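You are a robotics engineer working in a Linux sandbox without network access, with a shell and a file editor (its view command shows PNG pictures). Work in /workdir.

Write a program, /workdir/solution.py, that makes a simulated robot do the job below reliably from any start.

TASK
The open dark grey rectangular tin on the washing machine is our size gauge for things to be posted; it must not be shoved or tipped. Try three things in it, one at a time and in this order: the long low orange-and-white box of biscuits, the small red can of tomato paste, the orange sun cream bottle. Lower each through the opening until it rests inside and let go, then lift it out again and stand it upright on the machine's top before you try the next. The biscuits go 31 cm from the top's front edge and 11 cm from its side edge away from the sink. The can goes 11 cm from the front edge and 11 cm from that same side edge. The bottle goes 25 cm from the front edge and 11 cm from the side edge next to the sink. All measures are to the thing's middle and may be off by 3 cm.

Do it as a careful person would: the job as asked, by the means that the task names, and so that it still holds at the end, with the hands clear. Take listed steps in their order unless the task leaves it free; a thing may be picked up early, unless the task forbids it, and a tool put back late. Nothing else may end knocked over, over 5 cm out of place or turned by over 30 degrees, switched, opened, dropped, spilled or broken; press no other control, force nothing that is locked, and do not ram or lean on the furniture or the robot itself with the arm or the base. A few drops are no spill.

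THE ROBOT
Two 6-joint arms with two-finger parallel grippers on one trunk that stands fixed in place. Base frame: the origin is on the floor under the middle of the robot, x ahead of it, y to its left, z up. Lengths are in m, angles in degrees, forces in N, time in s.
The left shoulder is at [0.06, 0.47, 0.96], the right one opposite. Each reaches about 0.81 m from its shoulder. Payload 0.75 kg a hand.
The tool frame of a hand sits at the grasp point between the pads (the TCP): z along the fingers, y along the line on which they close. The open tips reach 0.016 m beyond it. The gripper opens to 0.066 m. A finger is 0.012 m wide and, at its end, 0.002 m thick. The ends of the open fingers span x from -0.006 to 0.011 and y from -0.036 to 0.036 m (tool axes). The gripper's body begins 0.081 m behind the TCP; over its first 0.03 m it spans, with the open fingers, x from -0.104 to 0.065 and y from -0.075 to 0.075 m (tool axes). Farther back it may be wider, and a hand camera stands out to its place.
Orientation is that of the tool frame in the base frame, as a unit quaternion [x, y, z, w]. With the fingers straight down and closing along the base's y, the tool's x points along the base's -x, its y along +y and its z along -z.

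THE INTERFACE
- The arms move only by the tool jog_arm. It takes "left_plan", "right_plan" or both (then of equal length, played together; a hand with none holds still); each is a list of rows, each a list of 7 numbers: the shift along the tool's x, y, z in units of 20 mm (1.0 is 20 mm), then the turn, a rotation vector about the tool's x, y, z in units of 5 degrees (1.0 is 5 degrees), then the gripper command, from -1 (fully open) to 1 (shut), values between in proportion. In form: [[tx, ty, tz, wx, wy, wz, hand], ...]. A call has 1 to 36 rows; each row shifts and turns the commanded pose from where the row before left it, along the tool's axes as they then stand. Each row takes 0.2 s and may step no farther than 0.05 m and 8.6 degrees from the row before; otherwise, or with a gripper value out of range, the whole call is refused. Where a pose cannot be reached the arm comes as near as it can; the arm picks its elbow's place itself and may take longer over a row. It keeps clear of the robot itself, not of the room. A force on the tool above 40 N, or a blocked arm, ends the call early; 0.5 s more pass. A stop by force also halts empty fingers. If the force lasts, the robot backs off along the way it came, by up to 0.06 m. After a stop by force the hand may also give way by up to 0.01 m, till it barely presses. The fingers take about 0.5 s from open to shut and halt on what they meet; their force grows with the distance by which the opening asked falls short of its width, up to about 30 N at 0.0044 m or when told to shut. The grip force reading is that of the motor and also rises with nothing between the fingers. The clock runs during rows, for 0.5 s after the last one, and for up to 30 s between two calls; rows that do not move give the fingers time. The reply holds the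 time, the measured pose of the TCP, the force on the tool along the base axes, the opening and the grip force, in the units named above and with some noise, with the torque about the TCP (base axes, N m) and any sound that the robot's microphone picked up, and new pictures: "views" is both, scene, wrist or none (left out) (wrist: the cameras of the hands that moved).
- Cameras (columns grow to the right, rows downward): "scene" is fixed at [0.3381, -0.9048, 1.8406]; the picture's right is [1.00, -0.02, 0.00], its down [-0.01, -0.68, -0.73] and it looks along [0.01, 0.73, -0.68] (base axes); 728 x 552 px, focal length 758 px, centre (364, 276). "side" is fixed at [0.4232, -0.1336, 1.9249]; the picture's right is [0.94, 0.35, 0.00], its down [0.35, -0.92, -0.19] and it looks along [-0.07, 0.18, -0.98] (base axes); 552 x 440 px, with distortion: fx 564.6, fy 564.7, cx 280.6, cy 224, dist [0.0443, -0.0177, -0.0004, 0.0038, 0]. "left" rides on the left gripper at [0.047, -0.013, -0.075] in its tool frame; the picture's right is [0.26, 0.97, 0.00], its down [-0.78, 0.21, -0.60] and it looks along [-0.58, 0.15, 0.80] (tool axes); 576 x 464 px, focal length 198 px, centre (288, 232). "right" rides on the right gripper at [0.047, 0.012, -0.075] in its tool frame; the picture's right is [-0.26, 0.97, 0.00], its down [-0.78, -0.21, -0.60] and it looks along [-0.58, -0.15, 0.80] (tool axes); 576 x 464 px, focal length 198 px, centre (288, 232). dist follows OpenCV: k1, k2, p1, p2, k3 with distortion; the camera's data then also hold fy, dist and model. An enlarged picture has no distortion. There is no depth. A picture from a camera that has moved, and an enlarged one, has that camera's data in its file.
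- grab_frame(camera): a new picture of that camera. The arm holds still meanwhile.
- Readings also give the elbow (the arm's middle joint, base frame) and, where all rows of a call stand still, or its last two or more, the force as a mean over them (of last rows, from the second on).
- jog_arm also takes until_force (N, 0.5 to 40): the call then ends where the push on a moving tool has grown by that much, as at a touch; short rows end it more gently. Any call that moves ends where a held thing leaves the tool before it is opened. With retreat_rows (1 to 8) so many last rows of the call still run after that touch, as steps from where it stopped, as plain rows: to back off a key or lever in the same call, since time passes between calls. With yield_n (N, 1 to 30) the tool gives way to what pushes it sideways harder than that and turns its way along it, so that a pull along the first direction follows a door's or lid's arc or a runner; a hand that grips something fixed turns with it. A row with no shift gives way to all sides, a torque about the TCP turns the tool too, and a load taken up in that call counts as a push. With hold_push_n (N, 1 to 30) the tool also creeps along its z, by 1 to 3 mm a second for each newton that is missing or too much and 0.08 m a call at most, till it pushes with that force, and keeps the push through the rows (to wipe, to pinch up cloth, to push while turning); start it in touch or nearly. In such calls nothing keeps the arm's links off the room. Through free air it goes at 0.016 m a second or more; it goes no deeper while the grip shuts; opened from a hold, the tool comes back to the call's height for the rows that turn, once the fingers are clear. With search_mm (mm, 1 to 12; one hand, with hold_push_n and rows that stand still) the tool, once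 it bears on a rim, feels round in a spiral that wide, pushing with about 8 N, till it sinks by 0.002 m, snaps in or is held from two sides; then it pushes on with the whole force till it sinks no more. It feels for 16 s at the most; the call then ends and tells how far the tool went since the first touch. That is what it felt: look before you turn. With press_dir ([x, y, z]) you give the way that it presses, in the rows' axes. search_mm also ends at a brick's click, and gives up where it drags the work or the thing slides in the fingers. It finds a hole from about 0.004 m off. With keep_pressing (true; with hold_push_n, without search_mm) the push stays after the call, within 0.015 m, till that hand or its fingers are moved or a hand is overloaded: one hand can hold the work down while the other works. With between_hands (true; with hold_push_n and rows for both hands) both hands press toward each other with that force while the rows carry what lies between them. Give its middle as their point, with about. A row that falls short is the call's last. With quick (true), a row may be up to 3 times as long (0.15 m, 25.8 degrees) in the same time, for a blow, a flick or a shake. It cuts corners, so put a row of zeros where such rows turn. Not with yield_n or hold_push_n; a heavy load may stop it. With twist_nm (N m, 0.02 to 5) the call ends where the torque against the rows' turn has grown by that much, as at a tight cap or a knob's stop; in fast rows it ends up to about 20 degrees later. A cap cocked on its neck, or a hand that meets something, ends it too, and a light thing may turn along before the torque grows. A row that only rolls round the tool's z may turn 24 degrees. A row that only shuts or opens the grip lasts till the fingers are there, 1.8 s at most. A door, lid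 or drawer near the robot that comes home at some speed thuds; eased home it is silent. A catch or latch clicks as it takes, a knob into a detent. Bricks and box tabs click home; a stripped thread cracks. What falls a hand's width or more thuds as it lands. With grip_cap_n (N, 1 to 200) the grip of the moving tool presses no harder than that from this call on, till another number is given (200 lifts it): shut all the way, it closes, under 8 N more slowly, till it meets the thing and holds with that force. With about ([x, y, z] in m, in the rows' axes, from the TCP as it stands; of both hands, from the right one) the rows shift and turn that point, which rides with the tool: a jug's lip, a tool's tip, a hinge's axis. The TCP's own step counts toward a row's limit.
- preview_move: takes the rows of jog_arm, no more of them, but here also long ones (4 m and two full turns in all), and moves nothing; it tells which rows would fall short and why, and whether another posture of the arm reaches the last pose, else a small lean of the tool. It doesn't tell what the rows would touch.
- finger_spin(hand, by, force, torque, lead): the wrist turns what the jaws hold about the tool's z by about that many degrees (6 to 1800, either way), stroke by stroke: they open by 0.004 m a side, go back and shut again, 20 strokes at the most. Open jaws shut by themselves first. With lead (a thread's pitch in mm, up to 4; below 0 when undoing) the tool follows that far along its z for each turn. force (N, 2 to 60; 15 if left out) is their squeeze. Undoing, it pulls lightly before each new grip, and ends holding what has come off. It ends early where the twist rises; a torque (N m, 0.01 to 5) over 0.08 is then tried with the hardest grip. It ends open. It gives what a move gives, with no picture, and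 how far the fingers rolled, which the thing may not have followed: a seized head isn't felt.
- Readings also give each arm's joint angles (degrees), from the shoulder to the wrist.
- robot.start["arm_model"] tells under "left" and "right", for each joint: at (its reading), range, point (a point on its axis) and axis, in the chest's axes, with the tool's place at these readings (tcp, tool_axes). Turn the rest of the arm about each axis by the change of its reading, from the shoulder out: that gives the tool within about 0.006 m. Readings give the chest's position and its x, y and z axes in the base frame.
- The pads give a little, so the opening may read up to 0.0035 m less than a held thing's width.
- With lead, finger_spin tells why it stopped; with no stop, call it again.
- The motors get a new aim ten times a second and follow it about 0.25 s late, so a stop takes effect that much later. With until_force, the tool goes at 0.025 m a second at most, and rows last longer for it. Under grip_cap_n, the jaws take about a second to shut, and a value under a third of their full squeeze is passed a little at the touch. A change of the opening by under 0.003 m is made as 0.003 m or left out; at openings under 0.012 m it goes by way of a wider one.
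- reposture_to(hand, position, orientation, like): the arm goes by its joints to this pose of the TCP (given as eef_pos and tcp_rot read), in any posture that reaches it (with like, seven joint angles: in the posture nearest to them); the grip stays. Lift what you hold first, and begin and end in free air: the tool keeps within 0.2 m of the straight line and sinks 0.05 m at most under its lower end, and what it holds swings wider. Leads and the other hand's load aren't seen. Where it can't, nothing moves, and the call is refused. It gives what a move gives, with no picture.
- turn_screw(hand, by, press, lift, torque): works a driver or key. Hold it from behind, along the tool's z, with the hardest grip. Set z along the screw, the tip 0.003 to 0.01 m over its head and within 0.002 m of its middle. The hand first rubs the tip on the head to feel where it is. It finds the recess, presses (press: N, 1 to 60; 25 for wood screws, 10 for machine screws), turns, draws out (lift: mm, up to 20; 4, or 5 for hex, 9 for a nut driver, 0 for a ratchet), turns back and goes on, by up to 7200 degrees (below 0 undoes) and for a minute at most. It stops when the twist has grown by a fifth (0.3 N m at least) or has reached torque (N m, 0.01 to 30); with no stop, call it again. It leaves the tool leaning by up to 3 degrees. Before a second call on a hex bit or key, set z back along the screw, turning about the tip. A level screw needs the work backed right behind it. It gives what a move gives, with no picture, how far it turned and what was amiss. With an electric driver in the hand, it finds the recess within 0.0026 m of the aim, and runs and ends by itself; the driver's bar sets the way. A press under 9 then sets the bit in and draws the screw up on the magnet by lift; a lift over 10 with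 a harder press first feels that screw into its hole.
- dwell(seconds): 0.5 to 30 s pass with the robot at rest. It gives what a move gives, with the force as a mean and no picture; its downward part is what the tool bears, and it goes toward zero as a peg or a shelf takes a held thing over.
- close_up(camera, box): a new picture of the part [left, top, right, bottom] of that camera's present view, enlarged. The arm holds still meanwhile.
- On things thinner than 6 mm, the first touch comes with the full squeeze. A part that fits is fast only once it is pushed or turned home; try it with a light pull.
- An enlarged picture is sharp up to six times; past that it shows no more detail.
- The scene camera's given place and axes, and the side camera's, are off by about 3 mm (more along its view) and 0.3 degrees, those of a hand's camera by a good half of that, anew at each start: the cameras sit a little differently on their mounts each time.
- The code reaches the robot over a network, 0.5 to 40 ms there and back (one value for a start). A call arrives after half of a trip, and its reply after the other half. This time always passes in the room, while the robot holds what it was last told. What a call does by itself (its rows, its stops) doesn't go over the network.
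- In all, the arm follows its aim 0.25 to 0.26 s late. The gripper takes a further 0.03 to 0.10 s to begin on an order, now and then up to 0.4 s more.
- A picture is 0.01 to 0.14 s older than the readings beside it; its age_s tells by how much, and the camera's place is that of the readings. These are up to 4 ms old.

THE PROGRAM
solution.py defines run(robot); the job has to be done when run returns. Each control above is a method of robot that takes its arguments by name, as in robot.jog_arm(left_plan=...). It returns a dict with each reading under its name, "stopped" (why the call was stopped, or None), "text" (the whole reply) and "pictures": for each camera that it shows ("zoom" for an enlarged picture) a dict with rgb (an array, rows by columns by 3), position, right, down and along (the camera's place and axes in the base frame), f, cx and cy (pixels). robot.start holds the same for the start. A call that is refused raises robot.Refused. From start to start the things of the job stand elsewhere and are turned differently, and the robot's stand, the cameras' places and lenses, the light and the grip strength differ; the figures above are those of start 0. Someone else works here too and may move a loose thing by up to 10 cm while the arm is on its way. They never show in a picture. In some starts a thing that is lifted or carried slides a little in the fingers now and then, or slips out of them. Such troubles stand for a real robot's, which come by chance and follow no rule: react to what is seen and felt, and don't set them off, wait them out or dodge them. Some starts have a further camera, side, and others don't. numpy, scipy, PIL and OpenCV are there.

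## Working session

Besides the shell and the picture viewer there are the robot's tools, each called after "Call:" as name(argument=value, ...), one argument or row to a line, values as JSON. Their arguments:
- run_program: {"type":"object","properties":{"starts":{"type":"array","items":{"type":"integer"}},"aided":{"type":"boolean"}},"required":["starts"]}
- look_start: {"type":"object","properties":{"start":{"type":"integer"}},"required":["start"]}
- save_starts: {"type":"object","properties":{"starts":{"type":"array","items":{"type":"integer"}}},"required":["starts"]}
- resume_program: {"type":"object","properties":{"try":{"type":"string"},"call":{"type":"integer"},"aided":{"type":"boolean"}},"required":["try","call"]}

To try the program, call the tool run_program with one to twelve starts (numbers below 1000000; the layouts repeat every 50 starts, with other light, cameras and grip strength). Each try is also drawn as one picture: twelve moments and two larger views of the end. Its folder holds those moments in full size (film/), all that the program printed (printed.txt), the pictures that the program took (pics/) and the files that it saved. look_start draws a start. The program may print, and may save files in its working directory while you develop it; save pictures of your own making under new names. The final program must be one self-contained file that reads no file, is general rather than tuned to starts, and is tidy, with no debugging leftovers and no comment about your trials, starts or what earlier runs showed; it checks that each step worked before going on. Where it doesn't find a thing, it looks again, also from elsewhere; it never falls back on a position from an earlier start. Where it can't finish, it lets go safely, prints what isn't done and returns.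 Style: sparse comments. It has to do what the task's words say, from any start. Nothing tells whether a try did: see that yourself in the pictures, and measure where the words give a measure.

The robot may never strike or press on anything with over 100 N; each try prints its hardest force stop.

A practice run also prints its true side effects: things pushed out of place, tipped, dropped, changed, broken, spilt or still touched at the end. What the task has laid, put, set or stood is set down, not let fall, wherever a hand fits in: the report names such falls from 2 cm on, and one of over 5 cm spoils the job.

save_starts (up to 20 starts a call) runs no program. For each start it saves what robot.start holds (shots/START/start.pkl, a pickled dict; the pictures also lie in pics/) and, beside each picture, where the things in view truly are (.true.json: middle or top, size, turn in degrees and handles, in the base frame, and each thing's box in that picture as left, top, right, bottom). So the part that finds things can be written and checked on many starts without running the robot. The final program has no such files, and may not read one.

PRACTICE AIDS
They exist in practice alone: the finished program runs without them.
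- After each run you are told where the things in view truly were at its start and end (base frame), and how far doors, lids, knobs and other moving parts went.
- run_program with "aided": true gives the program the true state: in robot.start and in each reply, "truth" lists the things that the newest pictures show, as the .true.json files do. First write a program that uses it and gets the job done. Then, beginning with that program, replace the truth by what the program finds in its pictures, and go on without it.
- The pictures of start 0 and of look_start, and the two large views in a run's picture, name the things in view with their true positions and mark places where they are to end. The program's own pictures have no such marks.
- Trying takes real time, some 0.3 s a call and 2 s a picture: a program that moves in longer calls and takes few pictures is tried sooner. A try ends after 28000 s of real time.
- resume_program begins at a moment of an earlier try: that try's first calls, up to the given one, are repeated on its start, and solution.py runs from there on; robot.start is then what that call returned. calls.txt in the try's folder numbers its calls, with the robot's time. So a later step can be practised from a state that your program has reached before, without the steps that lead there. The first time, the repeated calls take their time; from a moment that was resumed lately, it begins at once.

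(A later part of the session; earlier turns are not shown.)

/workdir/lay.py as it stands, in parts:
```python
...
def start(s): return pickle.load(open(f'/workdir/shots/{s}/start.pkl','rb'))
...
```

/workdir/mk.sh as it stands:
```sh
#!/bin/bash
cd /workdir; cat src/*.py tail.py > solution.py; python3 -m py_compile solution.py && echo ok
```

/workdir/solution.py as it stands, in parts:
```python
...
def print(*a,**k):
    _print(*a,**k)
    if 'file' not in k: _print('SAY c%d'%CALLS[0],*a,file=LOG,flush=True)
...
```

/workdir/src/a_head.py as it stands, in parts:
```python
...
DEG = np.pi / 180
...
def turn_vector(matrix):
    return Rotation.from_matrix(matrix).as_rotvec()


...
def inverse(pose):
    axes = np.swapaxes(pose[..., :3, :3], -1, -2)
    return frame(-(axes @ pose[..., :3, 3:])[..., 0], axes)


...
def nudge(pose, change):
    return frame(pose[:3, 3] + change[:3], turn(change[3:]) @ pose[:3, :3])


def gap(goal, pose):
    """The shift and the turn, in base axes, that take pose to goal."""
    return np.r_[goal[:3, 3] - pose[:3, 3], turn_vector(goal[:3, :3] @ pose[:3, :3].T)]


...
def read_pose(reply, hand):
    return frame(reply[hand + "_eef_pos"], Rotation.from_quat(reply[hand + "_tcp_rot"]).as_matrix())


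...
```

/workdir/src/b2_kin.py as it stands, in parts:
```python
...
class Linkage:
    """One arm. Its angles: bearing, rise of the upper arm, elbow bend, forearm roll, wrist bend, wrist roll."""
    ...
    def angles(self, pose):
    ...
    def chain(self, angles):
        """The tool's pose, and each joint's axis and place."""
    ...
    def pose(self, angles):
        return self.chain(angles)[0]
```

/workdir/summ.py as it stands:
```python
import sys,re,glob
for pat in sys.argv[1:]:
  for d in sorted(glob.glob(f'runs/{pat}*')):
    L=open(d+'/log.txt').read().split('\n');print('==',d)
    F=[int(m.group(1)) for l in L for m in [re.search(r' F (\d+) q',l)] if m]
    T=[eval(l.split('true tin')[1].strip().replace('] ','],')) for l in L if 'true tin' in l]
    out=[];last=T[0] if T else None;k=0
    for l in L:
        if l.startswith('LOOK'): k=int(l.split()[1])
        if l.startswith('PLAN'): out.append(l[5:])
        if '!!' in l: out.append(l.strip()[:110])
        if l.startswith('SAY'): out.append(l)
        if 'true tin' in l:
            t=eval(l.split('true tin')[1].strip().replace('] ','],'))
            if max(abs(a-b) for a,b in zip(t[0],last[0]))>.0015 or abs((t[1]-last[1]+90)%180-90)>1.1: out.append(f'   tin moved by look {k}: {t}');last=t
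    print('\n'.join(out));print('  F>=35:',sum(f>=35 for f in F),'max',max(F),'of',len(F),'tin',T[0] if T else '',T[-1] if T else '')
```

```bash
cd /workdir; python3 summ.py 010; grep -B2 -A2 '!!' runs/010_start7/log.txt | grep -v 'LOOK\|true tin' | cut -c1-170
```

```text
== runs/010_start15
c16 t39 biscuits tin left cost 20.8 roll -4 pitch 23 depth 13
   tin moved by look 12: ([0.524, 0.052, 0.87], 25.0)
c105 t118 biscuits goal left cost 29.8 roll 1 pitch 28 depth 11
!! call 106 stopped in row 3 (left hand): the force on the tool passed its limit at 40 N (the readings are fro
!! call 136 stopped in row 1 (left hand): the force on the tool passed its limit at 40 N (the readings are fro
!! call 144 stopped in row 1 (left hand): the force on the tool passed its limit at 40 N (the readings are fro
!! call 146 stopped in row 1 (left hand): the force on the tool passed its limit at 40 N (the readings are fro
!! call 155 stopped in row 12 (left hand): the force on the tool passed its limit at 40 N (the readings are fr
!! call 156 stopped in row 7 (left hand): the force on the tool passed its limit at 40 N (the readings are fro
!! call 157 stopped in row 6 (left hand): the force on the tool passed its limit at 40 N (the readings are fro
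!! call 158 stopped in row 6 (left hand): the force on the tool passed its limit at 40 N (the readings are fro
c191 t189 can halfway right cost 3.4 roll -2 pitch -10 depth 20
c268 t259 can tin left cost 3.5 roll 2 pitch 9 depth 20
SAY c286 Setback with the can: things stand otherwise than planned for
c287 t287 can tin left cost 3.8 roll 2 pitch 9 depth 21
!! call 323 stopped in row 19 (left hand): the force on the tool passed its limit at 40 N (the readings are fr
!! call 369 stopped in row 1 (left hand): the force on the tool passed its limit at 40 N (the readings are fro
c374 t347 can goal left cost 3.4 roll 0 pitch 10 depth 20
!! call 405 stopped in row 1 (left hand): the force on the tool passed its limit at 40 N (the readings are fro
!! call 407 stopped in row 1 (left hand): the force on the tool passed its limit at 40 N (the readings are fro
!! call 414 stopped in row 1 (left hand): the force on the tool passed its limit at 40 N (the readings are fro
!! call 416 stopped in row 1 (left hand): the force on the tool passed its limit at 40 N (the readings are fro
!! call 419 stopped in row 1 (left hand): the force on the tool passed its limit at 40 N (the readings are fro
!! call 424 stopped in row 13 (left hand): the force on the tool passed its limit at 40 N (the readings are fr
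c463 t417 bottle tin right cost 5.2 roll -0 pitch 35 depth 56
c555 t490 bottle goal right cost 4.3 roll -1 pitch 37 depth 52
!! call 589 stopped in row 2 (right hand): the force on the tool passed its limit at 40 N (the readings are fr
!! call 597 stopped in row 5 (right hand): the force on the tool passed its limit at 40 N (the readings are fr
!! call 598 stopped in row 12 (right hand): the force on the tool passed its limit at 40 N (the readings are f
SAY c639 Done: ['biscuits', 'can', 'bottle']
  F>=35: 14 max 39 of 352 tin ([0.526, 0.05, 0.87], 26.0) ([0.524, 0.052, 0.87], 25.0)
== runs/010_start7
c17 t44 biscuits tin left cost 11.7 roll -2 pitch 3 depth 13
c104 t122 biscuits goal left cost 12.8 roll -0 pitch 6 depth 16
!! call 143 stopped in row 1 (left hand): the force on the tool passed its limit at 40 N (the readings are fro
!! call 145 stopped in row 2 (left hand): the force on the tool passed its limit at 40 N (the readings are fro
!! call 148 stopped in row 1 (left hand): the force on the tool passed its limit at 40 N (the readings are fro
!! call 150 stopped in row 1 (left hand): the force on the tool passed its limit at 40 N (the readings are fro
c191 t184 can halfway right cost 5.1 roll -0 pitch 47 depth 22
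!! call 223 stopped in row 1 (right hand): the force on the tool passed its limit at 40 N (the readings are fr
!! call 228 stopped in row 11 (right hand): the force on the tool passed its limit at 40 N (the readings are f
!! call 229 stopped in row 18 (right hand): the force on the tool passed its limit at 40 N (the readings are f
c265 t262 can tin left cost 2.4 roll 1 pitch 6 depth 21
c354 t332 can goal left cost 2.1 roll 0 pitch 5 depth 22
c439 t394 bottle tin left cost 3.5 roll -0 pitch 34 depth 54
c528 t464 bottle goal left cost 4.4 roll 0 pitch 35 depth 54
SAY c616 Done: ['biscuits', 'can', 'bottle']
  F>=35: 11 max 40 of 333 tin ([0.532, 0.115, 0.87], 19.0) ([0.532, 0.115, 0.87], 19.0)
  creep from 31.7 to 116.0
    c142 t150.1 l n1 tcp [524.3 111.8 933. ] lag [ -0.3   0.6 -29.4   1.6   2.5  -0.1] str 0.589 w 48.0 gf 14 F 40 q 48.7 37.7 87.7
   !! call 143 stopped in row 1 (left hand): the force on the tool passed its limit at 40 N (the readings are from after the stop); the commanded pose is now the measured
    c143 t150.9 l n1 tcp [523.3 112.7 944.8] lag [0. 0. 0. 0. 0. 0.] str 0.589 w 48.0 gf 14 F 18 q 47.2 38.3 87.8
    c144 t151.9 l n1 tcp [523.7 112.5 945.2] lag [  0.5   1.2 -25.    1.5   1.7  -0.1] str 0.590 w 48.0 gf 14 F 10 q 47.3 38.1 87.8
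   !! call 145 stopped in row 2 (left hand): the force on the tool passed its limit at 40 N (the readings are from after the stop); the commanded pose is now the measured
    c145 t152.9 l n1 tcp [523.  111.6 954. ] lag [0. 0. 0. 0. 0. 0.] str 0.589 w 48.0 gf 14 F 6 q 46.4 38.2 87.7
    c146 t153.8 l n1 tcp [521.8 112.5 955.1] lag [ -0.5   0.8 -24.3   1.7   2.1  -0. ] str 0.590 w 48.0 gf 14 F 17 q 46.4 37.9 88.4
    c147 t154.7 l n1 tcp [521.5 112.5 972.9] lag [  1.2  -0.4 -31.3   2.2   2.6   0.1] str 0.590 w 48.0 gf 14 F 38 q 45.2 36.9 89.3
   !! call 148 stopped in row 1 (left hand): the force on the tool passed its limit at 40 N (the readings are from after the stop); the commanded pose is now the measured
    c148 t155.8 l n1 tcp [ 519.6  113.3 1000. ] lag [0. 0. 0. 0. 0. 0.] str 0.590 w 48.0 gf 13 F 10 q 42.1 37.6 88.9
    c149 t156.6 l n1 tcp [518.7 113.5 998.3] lag [  0.6  -1.4 -25.5   1.4   1.9   0.1] str 0.591 w 48.0 gf 14 F 39 q 42.1 37.8 89.1
   !! call 150 stopped in row 1 (left hand): the force on the tool passed its limit at 40 N (the readings are from after the stop); the commanded pose is now the measured
    c150 t157.8 l n1 tcp [ 517.   115.8 1007.8] lag [0. 0. 0. 0. 0. 0.] str 0.588 w 48.0 gf 14 F 22 q 40.7 38.8 88.8
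  crept to 118.5 (116.0) in 9, off [-0.5  0.3 -0.   0.1 -0.1  0.2]
--
    c221 t226.1 r n1 tcp [ 605.8 -108.9  876.9] lag [ -2.4   0.9 -25.8  -0.8   2.5  -0.1] str 0.591 w 52.6 gf 30 F 13 q 62.0 34.2 72.4
    c222 t227.0 r n1 tcp [ 606.  -109.6  894.4] lag [ -2.2   1.1 -33.2  -1.3   2.8  -0.2] str 0.592 w 52.6 gf 30 F 23 q 60.7 33.5 73.6
   !! call 223 stopped in row 1 (right hand): the force on the tool passed its limit at 40 N (the readings are from after the stop); the commanded pose is now the measure
    c223 t228.2 r n1 tcp [ 606.6 -109.2  907.9] lag [0. 0. 0. 0. 0. 0.] str 0.594 w 52.6 gf 30 F 12 q 59.4 33.8 73.6
  crept to 31.9 (25.0) in 3, off [ 1.   0.7 -0.   0.2 -0.1 -0.2]
   !! call 228 stopped in row 11 (right hand): the force on the tool passed its limit at 40 N (the readings are from after the stop); the commanded pose is now the measur
    c228 t232.3 r n29 tcp [ 599.8 -113.3 1055.8] lag [0. 0. 0. 0. 0. 0.] str 0.596 w 52.6 gf 30 F 2 q 46.6 32.3 75.3
   !! call 229 stopped in row 18 (right hand): the force on the tool passed its limit at 40 N (the readings are from after the stop); the commanded pose is now the measur
    c229 t236.3 r n26 tcp [ 530.6   -0.3 1045.7] lag [0. 0. 0. 0. 0. 0.] str 0.591 w 52.6 gf 30 F 33 q 44.6 36.7 65.7
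    c230 t242.1 r n18 tcp [324.3 168.  984.5] lag [  3.8  -0.5 -11.   -1.3  -0.7  -0.7] str 0.572 w 52.6 gf 30 F 24 q 43.5 49.6 44.3
```

View /workdir/runs/010_start15/film.png

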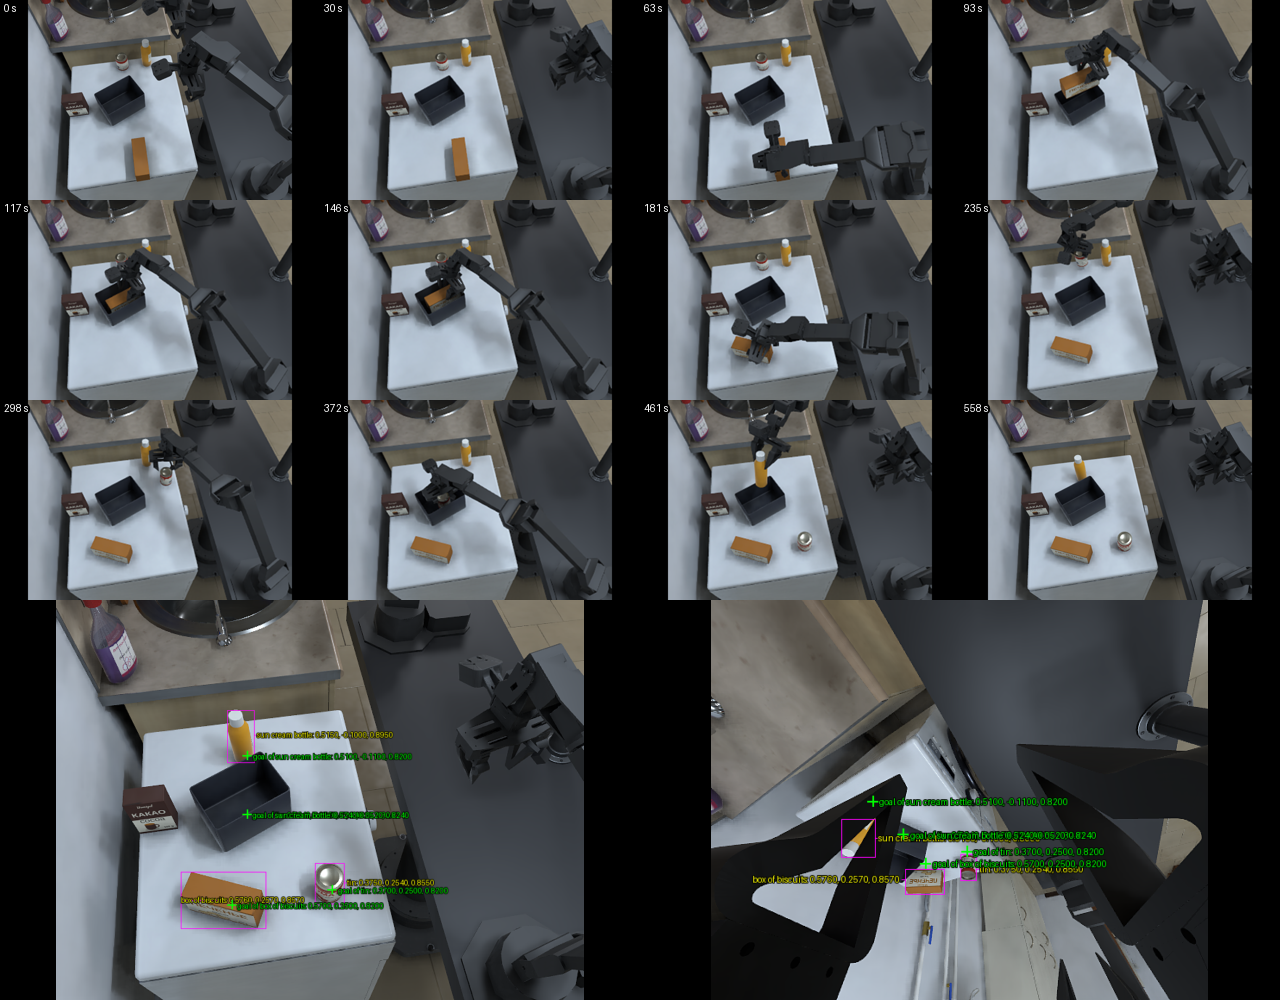

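```bash
cd /workdir; sed -n '/c13[0-9] /,/c16[0-9] /p' runs/010_start7/log.txt | grep -v 'LOOK\|true tin' | cut -c1-150 | head -40;  sed -n '/c32[0-3] /,/c42[5-9] /p' runs/010_start15/log.txt | grep -v 'LOOK\|true tin' | cut -c1-150 | grep -B3 -A1 '!!'
```

```text
  creep from 10.4 to 0.0
    c131 t141.4 l n1 tcp [524.2 109.2 899.4] lag [ 1.3 -1.1 -0.4 -0.2  0.1  0.1] str 0.584 w 58.1 gf 0 F 15 q 50.1 41.5 83.2
    c132 t142.1 l n1 tcp [523.5 109.  898.1] lag [ 0.4 -2.5  1.2 -0.3  0.2  0.2] str 0.583 w 58.1 gf 0 F 14 q 50.2 41.7 83.1
    c133 t142.8 l n1 tcp [523.8 109.7 898. ] lag [-0.2 -3.1  3.3 -0.3  0.1  0.2] str 0.582 w 58.1 gf 0 F 9 q 50.2 41.7 83.1
    c134 t143.5 l n1 tcp [524.  110.  893.8] lag [-0.5 -3.6  3.6 -0.2  0.1  0.2] str 0.581 w 58.1 gf 0 F 11 q 50.2 42.4 82.5
  crept to 0.6 (0.0) in 4, off [-0.5 -0.7 -0.   0.2  0.2  0.1]
    c135 t145.8 l n7 tcp [523.8 110.5 890. ] lag [-0.7 -3.1 -0.2 -0.1  0.1  0.2] str 0.581 w 48.0 gf 13 F 18 q 50.3 43.0 81.8
  creep from 0.0 to 25.0
    c136 t147.0 l n1 tcp [524.1 111.6 900.8] lag [ -3.    0.1 -14.6   1.    1.6   0.4] str 0.585 w 48.0 gf 14 F 25 q 50.0 41.4 83.8
    c137 t147.7 l n1 tcp [525.1 110.9 921.1] lag [ -1.7   0.2 -11.4   0.7   1.4   0.1] str 0.589 w 48.0 gf 14 F 29 q 49.8 38.0 86.9
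  crept to 31.2 (25.0) in 2, off [ 1.5  0.2  0.  -0.2 -0.  -0.2]
  creep from 31.7 to 116.0
    c142 t150.1 l n1 tcp [524.3 111.8 933. ] lag [ -0.3   0.6 -29.4   1.6   2.5  -0.1] str 0.589 w 48.0 gf 14 F 40 q 48.7 37.7 87.7
   !! call 143 stopped in row 1 (left hand): the force on the tool passed its limit at 40 N (the readings are from after the stop); the commanded pose
    c143 t150.9 l n1 tcp [523.3 112.7 944.8] lag [0. 0. 0. 0. 0. 0.] str 0.589 w 48.0 gf 14 F 18 q 47.2 38.3 87.8
    c144 t151.9 l n1 tcp [523.7 112.5 945.2] lag [  0.5   1.2 -25.    1.5   1.7  -0.1] str 0.590 w 48.0 gf 14 F 10 q 47.3 38.1 87.8
   !! call 145 stopped in row 2 (left hand): the force on the tool passed its limit at 40 N (the readings are from after the stop); the commanded pose
    c145 t152.9 l n1 tcp [523.  111.6 954. ] lag [0. 0. 0. 0. 0. 0.] str 0.589 w 48.0 gf 14 F 6 q 46.4 38.2 87.7
    c146 t153.8 l n1 tcp [521.8 112.5 955.1] lag [ -0.5   0.8 -24.3   1.7   2.1  -0. ] str 0.590 w 48.0 gf 14 F 17 q 46.4 37.9 88.4
    c147 t154.7 l n1 tcp [521.5 112.5 972.9] lag [  1.2  -0.4 -31.3   2.2   2.6   0.1] str 0.590 w 48.0 gf 14 F 38 q 45.2 36.9 89.3
   !! call 148 stopped in row 1 (left hand): the force on the tool passed its limit at 40 N (the readings are from after the stop); the commanded pose
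    c148 t155.8 l n1 tcp [ 519.6  113.3 1000. ] lag [0. 0. 0. 0. 0. 0.] str 0.590 w 48.0 gf 13 F 10 q 42.1 37.6 88.9
    c149 t156.6 l n1 tcp [518.7 113.5 998.3] lag [  0.6  -1.4 -25.5   1.4   1.9   0.1] str 0.591 w 48.0 gf 14 F 39 q 42.1 37.8 89.1
   !! call 150 stopped in row 1 (left hand): the force on the tool passed its limit at 40 N (the readings are from after the stop); the commanded pose
    c150 t157.8 l n1 tcp [ 517.   115.8 1007.8] lag [0. 0. 0. 0. 0. 0.] str 0.588 w 48.0 gf 14 F 22 q 40.7 38.8 88.8
  crept to 118.5 (116.0) in 9, off [-0.5  0.3 -0.   0.1 -0.1  0.2]
    c155 t163.7 l n20 tcp [ 576.1  301.6 1038.3] lag [  2.7  -3.  -13.4  -0.1   1.3   0.1] str 0.587 w 48.0 gf 14 F 29 q 36.4 39.8 97.2
  creep from 153.7 to 25.0
    c160 t165.7 l n1 tcp [ 573.4  302.7 1028. ] lag [-0.  -2.8 -7.2 -0.2  0.9 -0.1] str 0.584 w 48.0 gf 14 F 22 q 36.4 42.1 96.5
   !! call 323 stopped in row 19 (left hand): the force on the tool passed its limit at 40 N (the readings are from after the stop); the commanded pos
    c323 t317.6 l n20 tcp [ 501.8   54.2 1010.9] lag [0. 0. 0. 0. 0. 0.] str 0.596 w 53.1 gf 33 F 19 q 44.7 31.7 86.1
--
    c366 t342.9 l n1 tcp [513.   52.8 890.2] lag [ -3.2   0.8 -21.1   1.5   1.6  -0.2] str 0.595 w 62.9 gf 0 F 13 q 55.7 32.9 82.1
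    c367 t343.6 l n1 tcp [514.3  51.7 919.8] lag [ -1.4  -0.3 -16.6   1.    1.   -0.2] str 0.596 w 62.9 gf 0 F 33 q 53.2 32.4 82.8
    c368 t344.6 l n1 tcp [512.8  52.5 941.3] lag [ -1.1  -0.8 -20.    1.5   1.6  -0.3] str 0.596 w 62.9 gf 0 F 26 q 52.0 30.7 84.8
   !! call 369 stopped in row 1 (left hand): the force on the tool passed its limit at 40 N (the readings are from after the stop); the commanded pose
    c369 t345.3 l n1 tcp [513.5  52.  947.8] lag [0. 0. 0. 0. 0. 0.] str 0.597 w 62.9 gf 0 F 19 q 51.3 30.8 84.5
--
    c403 t369.2 l n7 tcp [513.7  52.5 885.2] lag [ 0.8 -1.9  7.7 -0.6 -0.6  0.1] str 0.594 w 52.8 gf 33 F 20 q 55.9 33.5 81.2
  creep from 0.0 to 25.0
    c404 t370.1 l n1 tcp [514.5  53.  893.8] lag [ -1.8   1.5 -17.6   1.3   1.4   0. ] str 0.596 w 52.8 gf 33 F 18 q 55.8 32.0 82.6
   !! call 405 stopped in row 1 (left hand): the force on the tool passed its limit at 40 N (the readings are from after the stop); the commanded pose
    c405 t371.2 l n1 tcp [513.7  53.  901.5] lag [0. 0. 0. 0. 0. 0.] str 0.595 w 52.8 gf 34 F 18 q 54.7 32.8 82.4
    c406 t372.4 l n1 tcp [513.2  53.5 905.4] lag [ -1.8   1.8 -22.3   1.5   1.8   0. ] str 0.595 w 52.8 gf 33 F 11 q 54.6 32.1 83.2
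   !! call 407 stopped in row 1 (left hand): the force on the tool passed its limit at 40 N (the readings are from after the stop); the commanded pose
    c407 t373.6 l n1 tcp [513.5  52.6 914. ] lag [0. 0. 0. 0. 0. 0.] str 0.595 w 52.8 gf 33 F 1 q 53.6 32.6 82.9
--
  creep from 28.5 to 110.0
    c412 t375.9 l n1 tcp [512.7  53.4 913.5] lag [ -1.5   1.3 -26.4   1.5   1.8   0. ] str 0.596 w 52.8 gf 33 F 25 q 53.5 32.7 83.1
    c413 t376.7 l n1 tcp [511.8  54.1 938.4] lag [ -1.2   0.9 -26.4   1.5   1.9  -0.1] str 0.597 w 52.5 gf 33 F 35 q 51.5 32.1 84.3
   !! call 414 stopped in row 1 (left hand): the force on the tool passed its limit at 40 N (the readings are from after the stop); the commanded pose
    c414 t377.3 l n1 tcp [511.7  54.1 939.5] lag [0. 0. 0. 0. 0. 0.] str 0.596 w 52.5 gf 32 F 16 q 51.2 32.5 84.0
    c415 t378.3 l n1 tcp [511.8  54.2 950.6] lag [ -0.5   0.5 -15.1   1.2   1.4  -0.2] str 0.596 w 52.5 gf 32 F 12 q 51.1 30.6 85.6
   !! call 416 stopped in row 1 (left hand): the force on the tool passed its limit at 40 N (the readings are from after the stop); the commanded pose
    c416 t379.2 l n1 tcp [511.5  54.4 966.6] lag [0. 0. 0. 0. 0. 0.] str 0.596 w 52.5 gf 32 F 7 q 49.0 31.7 84.8
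    c417 t380.3 l n1 tcp [511.3  54.8 976.7] lag [  0.8  -0.6 -16.1   1.3   1.5  -0.1] str 0.596 w 52.5 gf 32 F 17 q 49.6 28.7 87.1
    c418 t381.0 l n1 tcp [509.9  56.1 980.3] lag [  2.   -1.5 -33.7   2.3   2.6  -0.2] str 0.596 w 52.5 gf 32 F 20 q 48.9 29.4 87.1
   !! call 419 stopped in row 1 (left hand): the force on the tool passed its limit at 40 N (the readings are from after the stop); the commanded pose
    c419 t382.0 l n1 tcp [508.8  57.4 999.7] lag [0. 0. 0. 0. 0. 0.] str 0.597 w 52.5 gf 32 F 7 q 46.7 30.1 86.8
  crept to 114.7 (110.0) in 8, off [ 0.9 -0.4  0.   0.3  0.3  0.1]
   !! call 424 stopped in row 13 (left hand): the force on the tool passed its limit at 40 N (the readings are from after the stop); the commanded pos
    c424 t386.5 l n47 tcp [ 504.6   70.9 1030. ] lag [0. 0. 0. 0. 0. 0.] str 0.592 w 52.5 gf 32 F 26 q 40.6 36.0 84.8
```

```bash
cd /workdir; cp solution.py sol_dev_010.py; cat > exp5_tail.py <<'E'
import pickle
def run(robot):
    out=open('log.txt','w')
    for hand,bear in (('left',-40),):
        link=Linkage(robot.start['arm_model'][hand],robot.start['chest position'])
        S={'aim':read_pose(robot.start,hand)}
        def go(aims,tag,step=.03,say=True):
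            rows=[]
            for aim in aims:
                ch=gap(aim,S['aim']);n=1+int(max(np.linalg.norm(ch[:3])/step,np.linalg.norm(ch[3:])/(7*DEG)))
                for _ in range(n):
                    b,S['aim']=S['aim'],nudge(S['aim'],ch/n);s=inverse(b)@S['aim']
                    rows.append(np.r_[s[:3,3]/.02,turn_vector(s[:3,:3])/(5*DEG),-1].tolist())
            for i in range(0,len(rows),36):
                r=robot.jog_arm(**{hand+'_plan':rows[i:i+36]})
                if r['stopped']: break
            P=read_pose(r,hand);a=link.angles(P);tool,j=link.chain(a);F=np.array(r[hand+'_wrist_force'])
            J=np.cross(j[:3,0],j[4,1]-j[:3,1]).T;tau=np.linalg.solve(J,(J@J.T+.0025*np.eye(3))@F)
            q=r[hand+'_joint angles'];b=link.angles(S['aim'])/DEG
            if say: print('%-10s t%.1f aim %.1f %.1f %.1f lag %5.1f %5.1f %5.1f q %.1f %.1f  tau s %5.1f e %5.1f F %2.0f'%(tag,r['time_s'],b[1],b[2],b[4],*(a/DEG-b)[[1,2,4]],q[1],q[3],-tau[1],-tau[2],np.linalg.norm(F)),(r['stopped'] or '')[:18],file=out)
            if r['stopped']: S['aim']=P
        def move(dr,db,tag,n=1,say=True,prof=None):
            a=link.angles(S['aim']);d=np.array([0,dr,db,0,dr-db,0])*DEG
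            t=np.arange(1,n+1)/n
            go([link.pose(a+d*k) for k in t],tag,say=say)
        def reset(bend):
            go([link.pose(np.array([bear,50,60,0,65,0])*DEG)],'go',say=False)
            go([link.pose(np.array([bear,50,bend-8,0,85,0])*DEG)],'go',say=False)
            a=link.angles(S['aim']);b=np.array([bear,22+bend/2,bend,0,75,0])*DEG
            go([link.pose(a+(b-a)*k) for k in np.arange(1,13)/12],'reset')
        for bend in (27,):
          for n,db in ((1,0),(4,0),(1,-1),(4,-1),(2,-.5)):
            reset(bend)
            move(1.8,-.8,'wind',n)
            for k in range(5): move(2.2,db,'n%d db%g'%(n,db),n)
          reset(bend+8)
          for n in (1,1,4,4): move(0,-3,'elbow n%d'%n,n)
          for n in (1,1,4,4): move(0,3,'elbow n%d'%n,n)
          reset(bend); move(1.8,-.8,'wind',2); move(11,0,'long0',11)
          reset(bend); move(1.8,-.8,'wind',2); move(11,-3,'long-3',11)
          reset(bend); move(1.8,-.8,'wind',2); move(11,0,'long0fast',5)
E
cat src/a_head.py src/b2_kin.py exp5_tail.py > solution.py; python3 -m py_compile solution.py
```

```text
(no output)
```

Call:
run_program(
  starts=[15],
)

```text
start 15: the program ran to its end; ended at 111 s after 71 calls; force stops 0; side effects: none; picture: runs/011_start15/film.png
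truly, at the start (base frame, m): box of biscuits middle [0.474, 0.309, 0.857], turned -90.0 degrees; dark box top [0.526, 0.05, 0.824], turned 26.0 degrees; washer top top [0.504, 0.074, 0.82], turned 180.0 degrees; tin middle [0.506, -0.174, 0.855], turned -14.0 degrees; sun cream bottle middle [0.39, -0.174, 0.895], turned -92.0 degrees; biscuit tin middle [0.526, 0.05, 0.87], turned 26.0 degrees; washing machine soap drawer middle [0.323, 0.252, 0.714], slid to 0.0 (shut 0.0, open 0.15); washing machine programme dial middle [0.248, 0.059, 0.724], turned to 0.0 degrees (shut 0.0, open 315.0); washing machine cold wash key middle [0.258, -0.058, 0.695], slid to -0.0 (shut 0.0, open 0.003)
truly, at the end (base frame, m): box of biscuits middle [0.474, 0.309, 0.857], turned -90.0 degrees; dark box top [0.518, 0.055, 0.824], turned 26.0 degrees; washer top top [0.504, 0.074, 0.82], turned 180.0 degrees; tin middle [0.506, -0.174, 0.855], turned -14.0 degrees; sun cream bottle middle [0.39, -0.174, 0.895], turned -92.0 degrees; biscuit tin middle [0.518, 0.055, 0.87], turned 26.0 degrees; box of cocoa middle [0.71, 0.047, 0.877], turned 180.0 degrees; washing machine programme dial middle [0.248, 0.059, 0.724], turned to 0.0 degrees (shut 0.0, open 315.0); washing machine cold wash key middle [0.258, -0.058, 0.695], slid to -0.0 (shut 0.0, open 0.003); washing machine soap drawer middle [0.323, 0.252, 0.714], slid to 0.0 (shut 0.0, open 0.15)
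truly, parts that move: washing machine soap drawer slides from 0 (shut) to 150 (open) mm: 0 at the start, 0 to 0 on the way, 0 at the end; washing machine programme dial turns from 0 (shut) to 315 (open) degrees: 0 at the start, 0 to 0 on the way, 0 at the end; washing machine cold wash key slides from 0 (shut) to 3 (open) mm: -0 at the start, -0 to -0 on the way, -0 at the end
```

```bash
cd /workdir; cat runs/011_start15/log.txt; ./mk.sh
```

```text
reset      t7.4 aim 35.5 27.0 75.0 lag   0.4  -0.4   0.2 q 42.9 37.9  tau s  -2.3 e   0.4 F  7 
wind       t8.2 aim 37.3 26.2 77.6 lag  -1.7  -1.4   0.9 q 43.3 35.8  tau s   0.5 e  -2.6 F 21 
n1 db0     t8.9 aim 39.5 26.2 79.8 lag  -3.1  -1.7   0.6 q 42.4 35.7  tau s   5.3 e   0.8 F 31 
n1 db0     t9.6 aim 41.7 26.2 82.0 lag  -2.7  -1.1   0.1 q 39.8 36.2  tau s   5.7 e   1.2 F 36 
n1 db0     t10.3 aim 43.9 26.2 84.2 lag  -2.4  -0.5  -0.2 q 37.4 36.7  tau s   4.9 e   0.9 F 30 
n1 db0     t11.1 aim 46.1 26.2 86.4 lag  -2.5  -0.7   0.2 q 35.2 36.7  tau s   4.9 e  -0.6 F 18 
n1 db0     t11.8 aim 48.3 26.2 88.6 lag  -2.2  -0.6  -0.2 q 32.7 36.8  tau s   5.0 e   1.4 F 35 
reset      t18.6 aim 35.5 27.0 75.0 lag   0.0  -0.7   0.4 q 43.3 37.5  tau s  -2.8 e  -0.7 F 19 
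wind       t19.9 aim 37.3 26.2 77.6 lag  -1.9  -0.3   0.3 q 43.4 37.2  tau s   2.3 e  -1.8 F  7 
n4 db0     t21.3 aim 39.5 26.2 79.8 lag  -2.8  -0.6   0.6 q 42.0 37.0  tau s   5.0 e  -2.6 F  9 
n4 db0     t22.6 aim 41.7 26.2 82.0 lag  -2.5  -0.4   0.3 q 39.6 37.0  tau s   5.1 e  -0.5 F 19 
n4 db0     t23.9 aim 43.9 26.2 84.2 lag  -2.5  -0.4   0.4 q 37.4 36.9  tau s   5.5 e  -1.5 F 14 
n4 db0     t25.3 aim 46.1 26.2 86.4 lag  -2.6  -0.5   0.2 q 35.4 36.6  tau s   5.0 e  -1.1 F 14 
n4 db0     t26.7 aim 48.3 26.2 88.6 lag  -1.7   0.5  -0.7 q 32.5 37.4  tau s   5.5 e   1.2 F 35 
reset      t33.5 aim 35.5 27.0 75.0 lag   0.3  -0.8   0.5 q 43.1 37.1  tau s  -3.2 e   2.3 F  9 
wind       t34.4 aim 37.3 26.2 77.6 lag  -1.5   0.5  -0.4 q 43.1 37.6  tau s   4.1 e  -0.3 F 16 
n1 db-1    t35.4 aim 39.5 25.2 80.8 lag  -2.3   0.1   0.3 q 41.7 36.2  tau s   4.2 e  -2.6 F  9 
n1 db-1    t36.1 aim 41.7 24.2 84.0 lag  -2.6  -0.5   0.6 q 39.7 34.9  tau s   4.2 e  -2.5 F  8 
n1 db-1    t36.8 aim 43.9 23.2 87.2 lag  -2.3   0.1   0.3 q 37.2 34.5  tau s   3.8 e  -2.4 F  8 
n1 db-1    t37.5 aim 46.1 22.2 90.4 lag  -2.1   0.4  -0.0 q 35.0 33.3  tau s   4.5 e  -2.4 F  8 
n1 db-1    t38.3 aim 48.3 21.2 93.6 lag  -2.3  -0.1   0.3 q 32.8 32.2  tau s   4.1 e  -2.5 F  8 
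reset      t45.3 aim 35.5 27.0 75.0 lag   1.3   1.0  -0.3 q 41.9 39.3  tau s  -2.6 e   2.0 F  8 
wind       t46.6 aim 37.3 26.2 77.6 lag  -0.3   1.3  -0.6 q 41.9 38.4  tau s   0.7 e  -2.8 F 21 
n4 db-1    t48.0 aim 39.5 25.2 80.8 lag  -2.2   0.6  -0.1 q 41.5 36.9  tau s   4.9 e  -2.0 F  9 
n4 db-1    t49.4 aim 41.7 24.2 84.0 lag  -2.4   0.2   0.1 q 39.5 35.5  tau s   4.5 e  -2.6 F  9 
n4 db-1    t50.7 aim 43.9 23.2 87.2 lag  -2.6  -0.7   0.5 q 37.4 33.9  tau s   5.0 e  -1.5 F 12 
n4 db-1    t52.0 aim 46.1 22.2 90.4 lag  -2.3   0.1   0.2 q 34.8 33.8  tau s   4.8 e  -2.8 F  9 
n4 db-1    t53.4 aim 48.3 21.2 93.6 lag  -2.5  -0.3   0.3 q 33.0 32.0  tau s   4.5 e  -2.8 F  9 
reset      t60.5 aim 35.5 27.0 75.0 lag   0.4  -0.4   0.2 q 42.8 37.9  tau s  -2.7 e   0.3 F 10 
wind       t61.4 aim 37.3 26.2 77.6 lag  -1.6   0.2  -0.1 q 43.1 37.4  tau s   2.0 e  -2.7 F 15 
n2 db-0.5  t62.3 aim 39.5 25.7 80.3 lag  -2.2   0.2  -0.3 q 41.5 37.0  tau s   4.9 e  -0.3 F 21 
n2 db-0.5  t63.2 aim 41.7 25.2 83.0 lag  -1.9   0.6  -0.3 q 39.0 37.0  tau s   4.8 e  -0.0 F 22 
n2 db-0.5  t64.2 aim 43.9 24.7 85.7 lag  -1.8   1.0  -0.4 q 36.8 36.7  tau s   5.2 e  -1.8 F 11 
n2 db-0.5  t65.1 aim 46.1 24.2 88.4 lag  -2.0   0.9  -0.4 q 34.7 36.1  tau s   4.5 e  -2.7 F  9 
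n2 db-0.5  t66.0 aim 48.3 23.7 91.1 lag  -2.3   0.0   0.1 q 32.9 34.8  tau s   4.6 e  -2.4 F  8 
reset      t72.8 aim 39.5 35.0 75.0 lag   1.1   0.9  -0.5 q 38.2 46.9  tau s  -2.5 e   0.7 F  6 
elbow n1   t73.6 aim 39.5 32.0 78.0 lag   0.6   0.9  -0.3 q 38.7 43.9  tau s  -2.3 e  -2.6 F 31 
elbow n1   t74.3 aim 39.5 29.0 81.0 lag   0.4   0.4   0.1 q 38.8 40.7  tau s  -2.4 e  -2.4 F 31 
elbow n4   t75.6 aim 39.5 26.0 84.0 lag   0.3   0.3   0.1 q 39.0 37.4  tau s  -2.3 e  -2.8 F 34 
elbow n4   t77.0 aim 39.5 23.0 87.0 lag   0.3   0.4   0.0 q 39.0 34.6  tau s  -2.0 e  -2.6 F 33 
elbow n1   t77.7 aim 39.5 26.0 84.0 lag   0.3  -0.5   0.4 q 39.1 36.4  tau s  -1.9 e   2.0 F 10 
elbow n1   t78.4 aim 39.5 29.0 81.0 lag   0.3  -0.7   0.5 q 39.2 39.3  tau s  -2.8 e   2.3 F 10 
elbow n4   t79.8 aim 39.5 32.0 78.0 lag  -0.0  -0.3   0.3 q 39.4 42.8  tau s  -0.6 e   1.9 F 14 
elbow n4   t81.1 aim 39.5 35.0 75.0 lag  -0.0  -0.5   0.3 q 39.4 45.6  tau s  -1.6 e   2.2 F 12 
reset      t87.3 aim 35.5 27.0 75.0 lag   1.1   0.9  -0.6 q 42.2 39.0  tau s  -2.5 e   2.2 F 10 
wind       t88.2 aim 37.3 26.2 77.6 lag  -0.6   2.0  -1.3 q 42.2 39.1  tau s   2.4 e  -2.5 F 12 
long0      t91.0 aim 48.3 26.2 88.6 lag  -1.2   1.9  -1.3 q 31.7 39.3  tau s   4.7 e  -0.6 F 16 
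reset      t97.8 aim 35.5 27.0 75.0 lag   1.1   1.2  -1.0 q 42.2 39.5  tau s  -2.9 e   2.3 F  9 
wind       t98.7 aim 37.3 26.2 77.6 lag  -0.6   2.0  -1.1 q 42.1 39.3  tau s   1.9 e  -2.6 F 15 
long-3     t101.4 aim 48.3 23.2 91.6 lag  -1.1   2.6  -1.5 q 31.6 36.8  tau s   3.9 e  -2.3 F  7 
reset      t108.4 aim 35.5 27.0 75.0 lag   0.7   0.6  -0.4 q 42.5 39.0  tau s  -2.1 e  -0.9 F 17 
wind       t109.3 aim 37.3 26.2 77.6 lag  -0.9   1.1  -0.7 q 42.5 38.2  tau s   1.1 e  -2.6 F 18 
long0fast  t110.9 aim 48.3 26.2 88.6 lag  -1.3   1.6  -1.4 q 31.9 38.7  tau s   4.8 e   0.2 F 23 
ok
```

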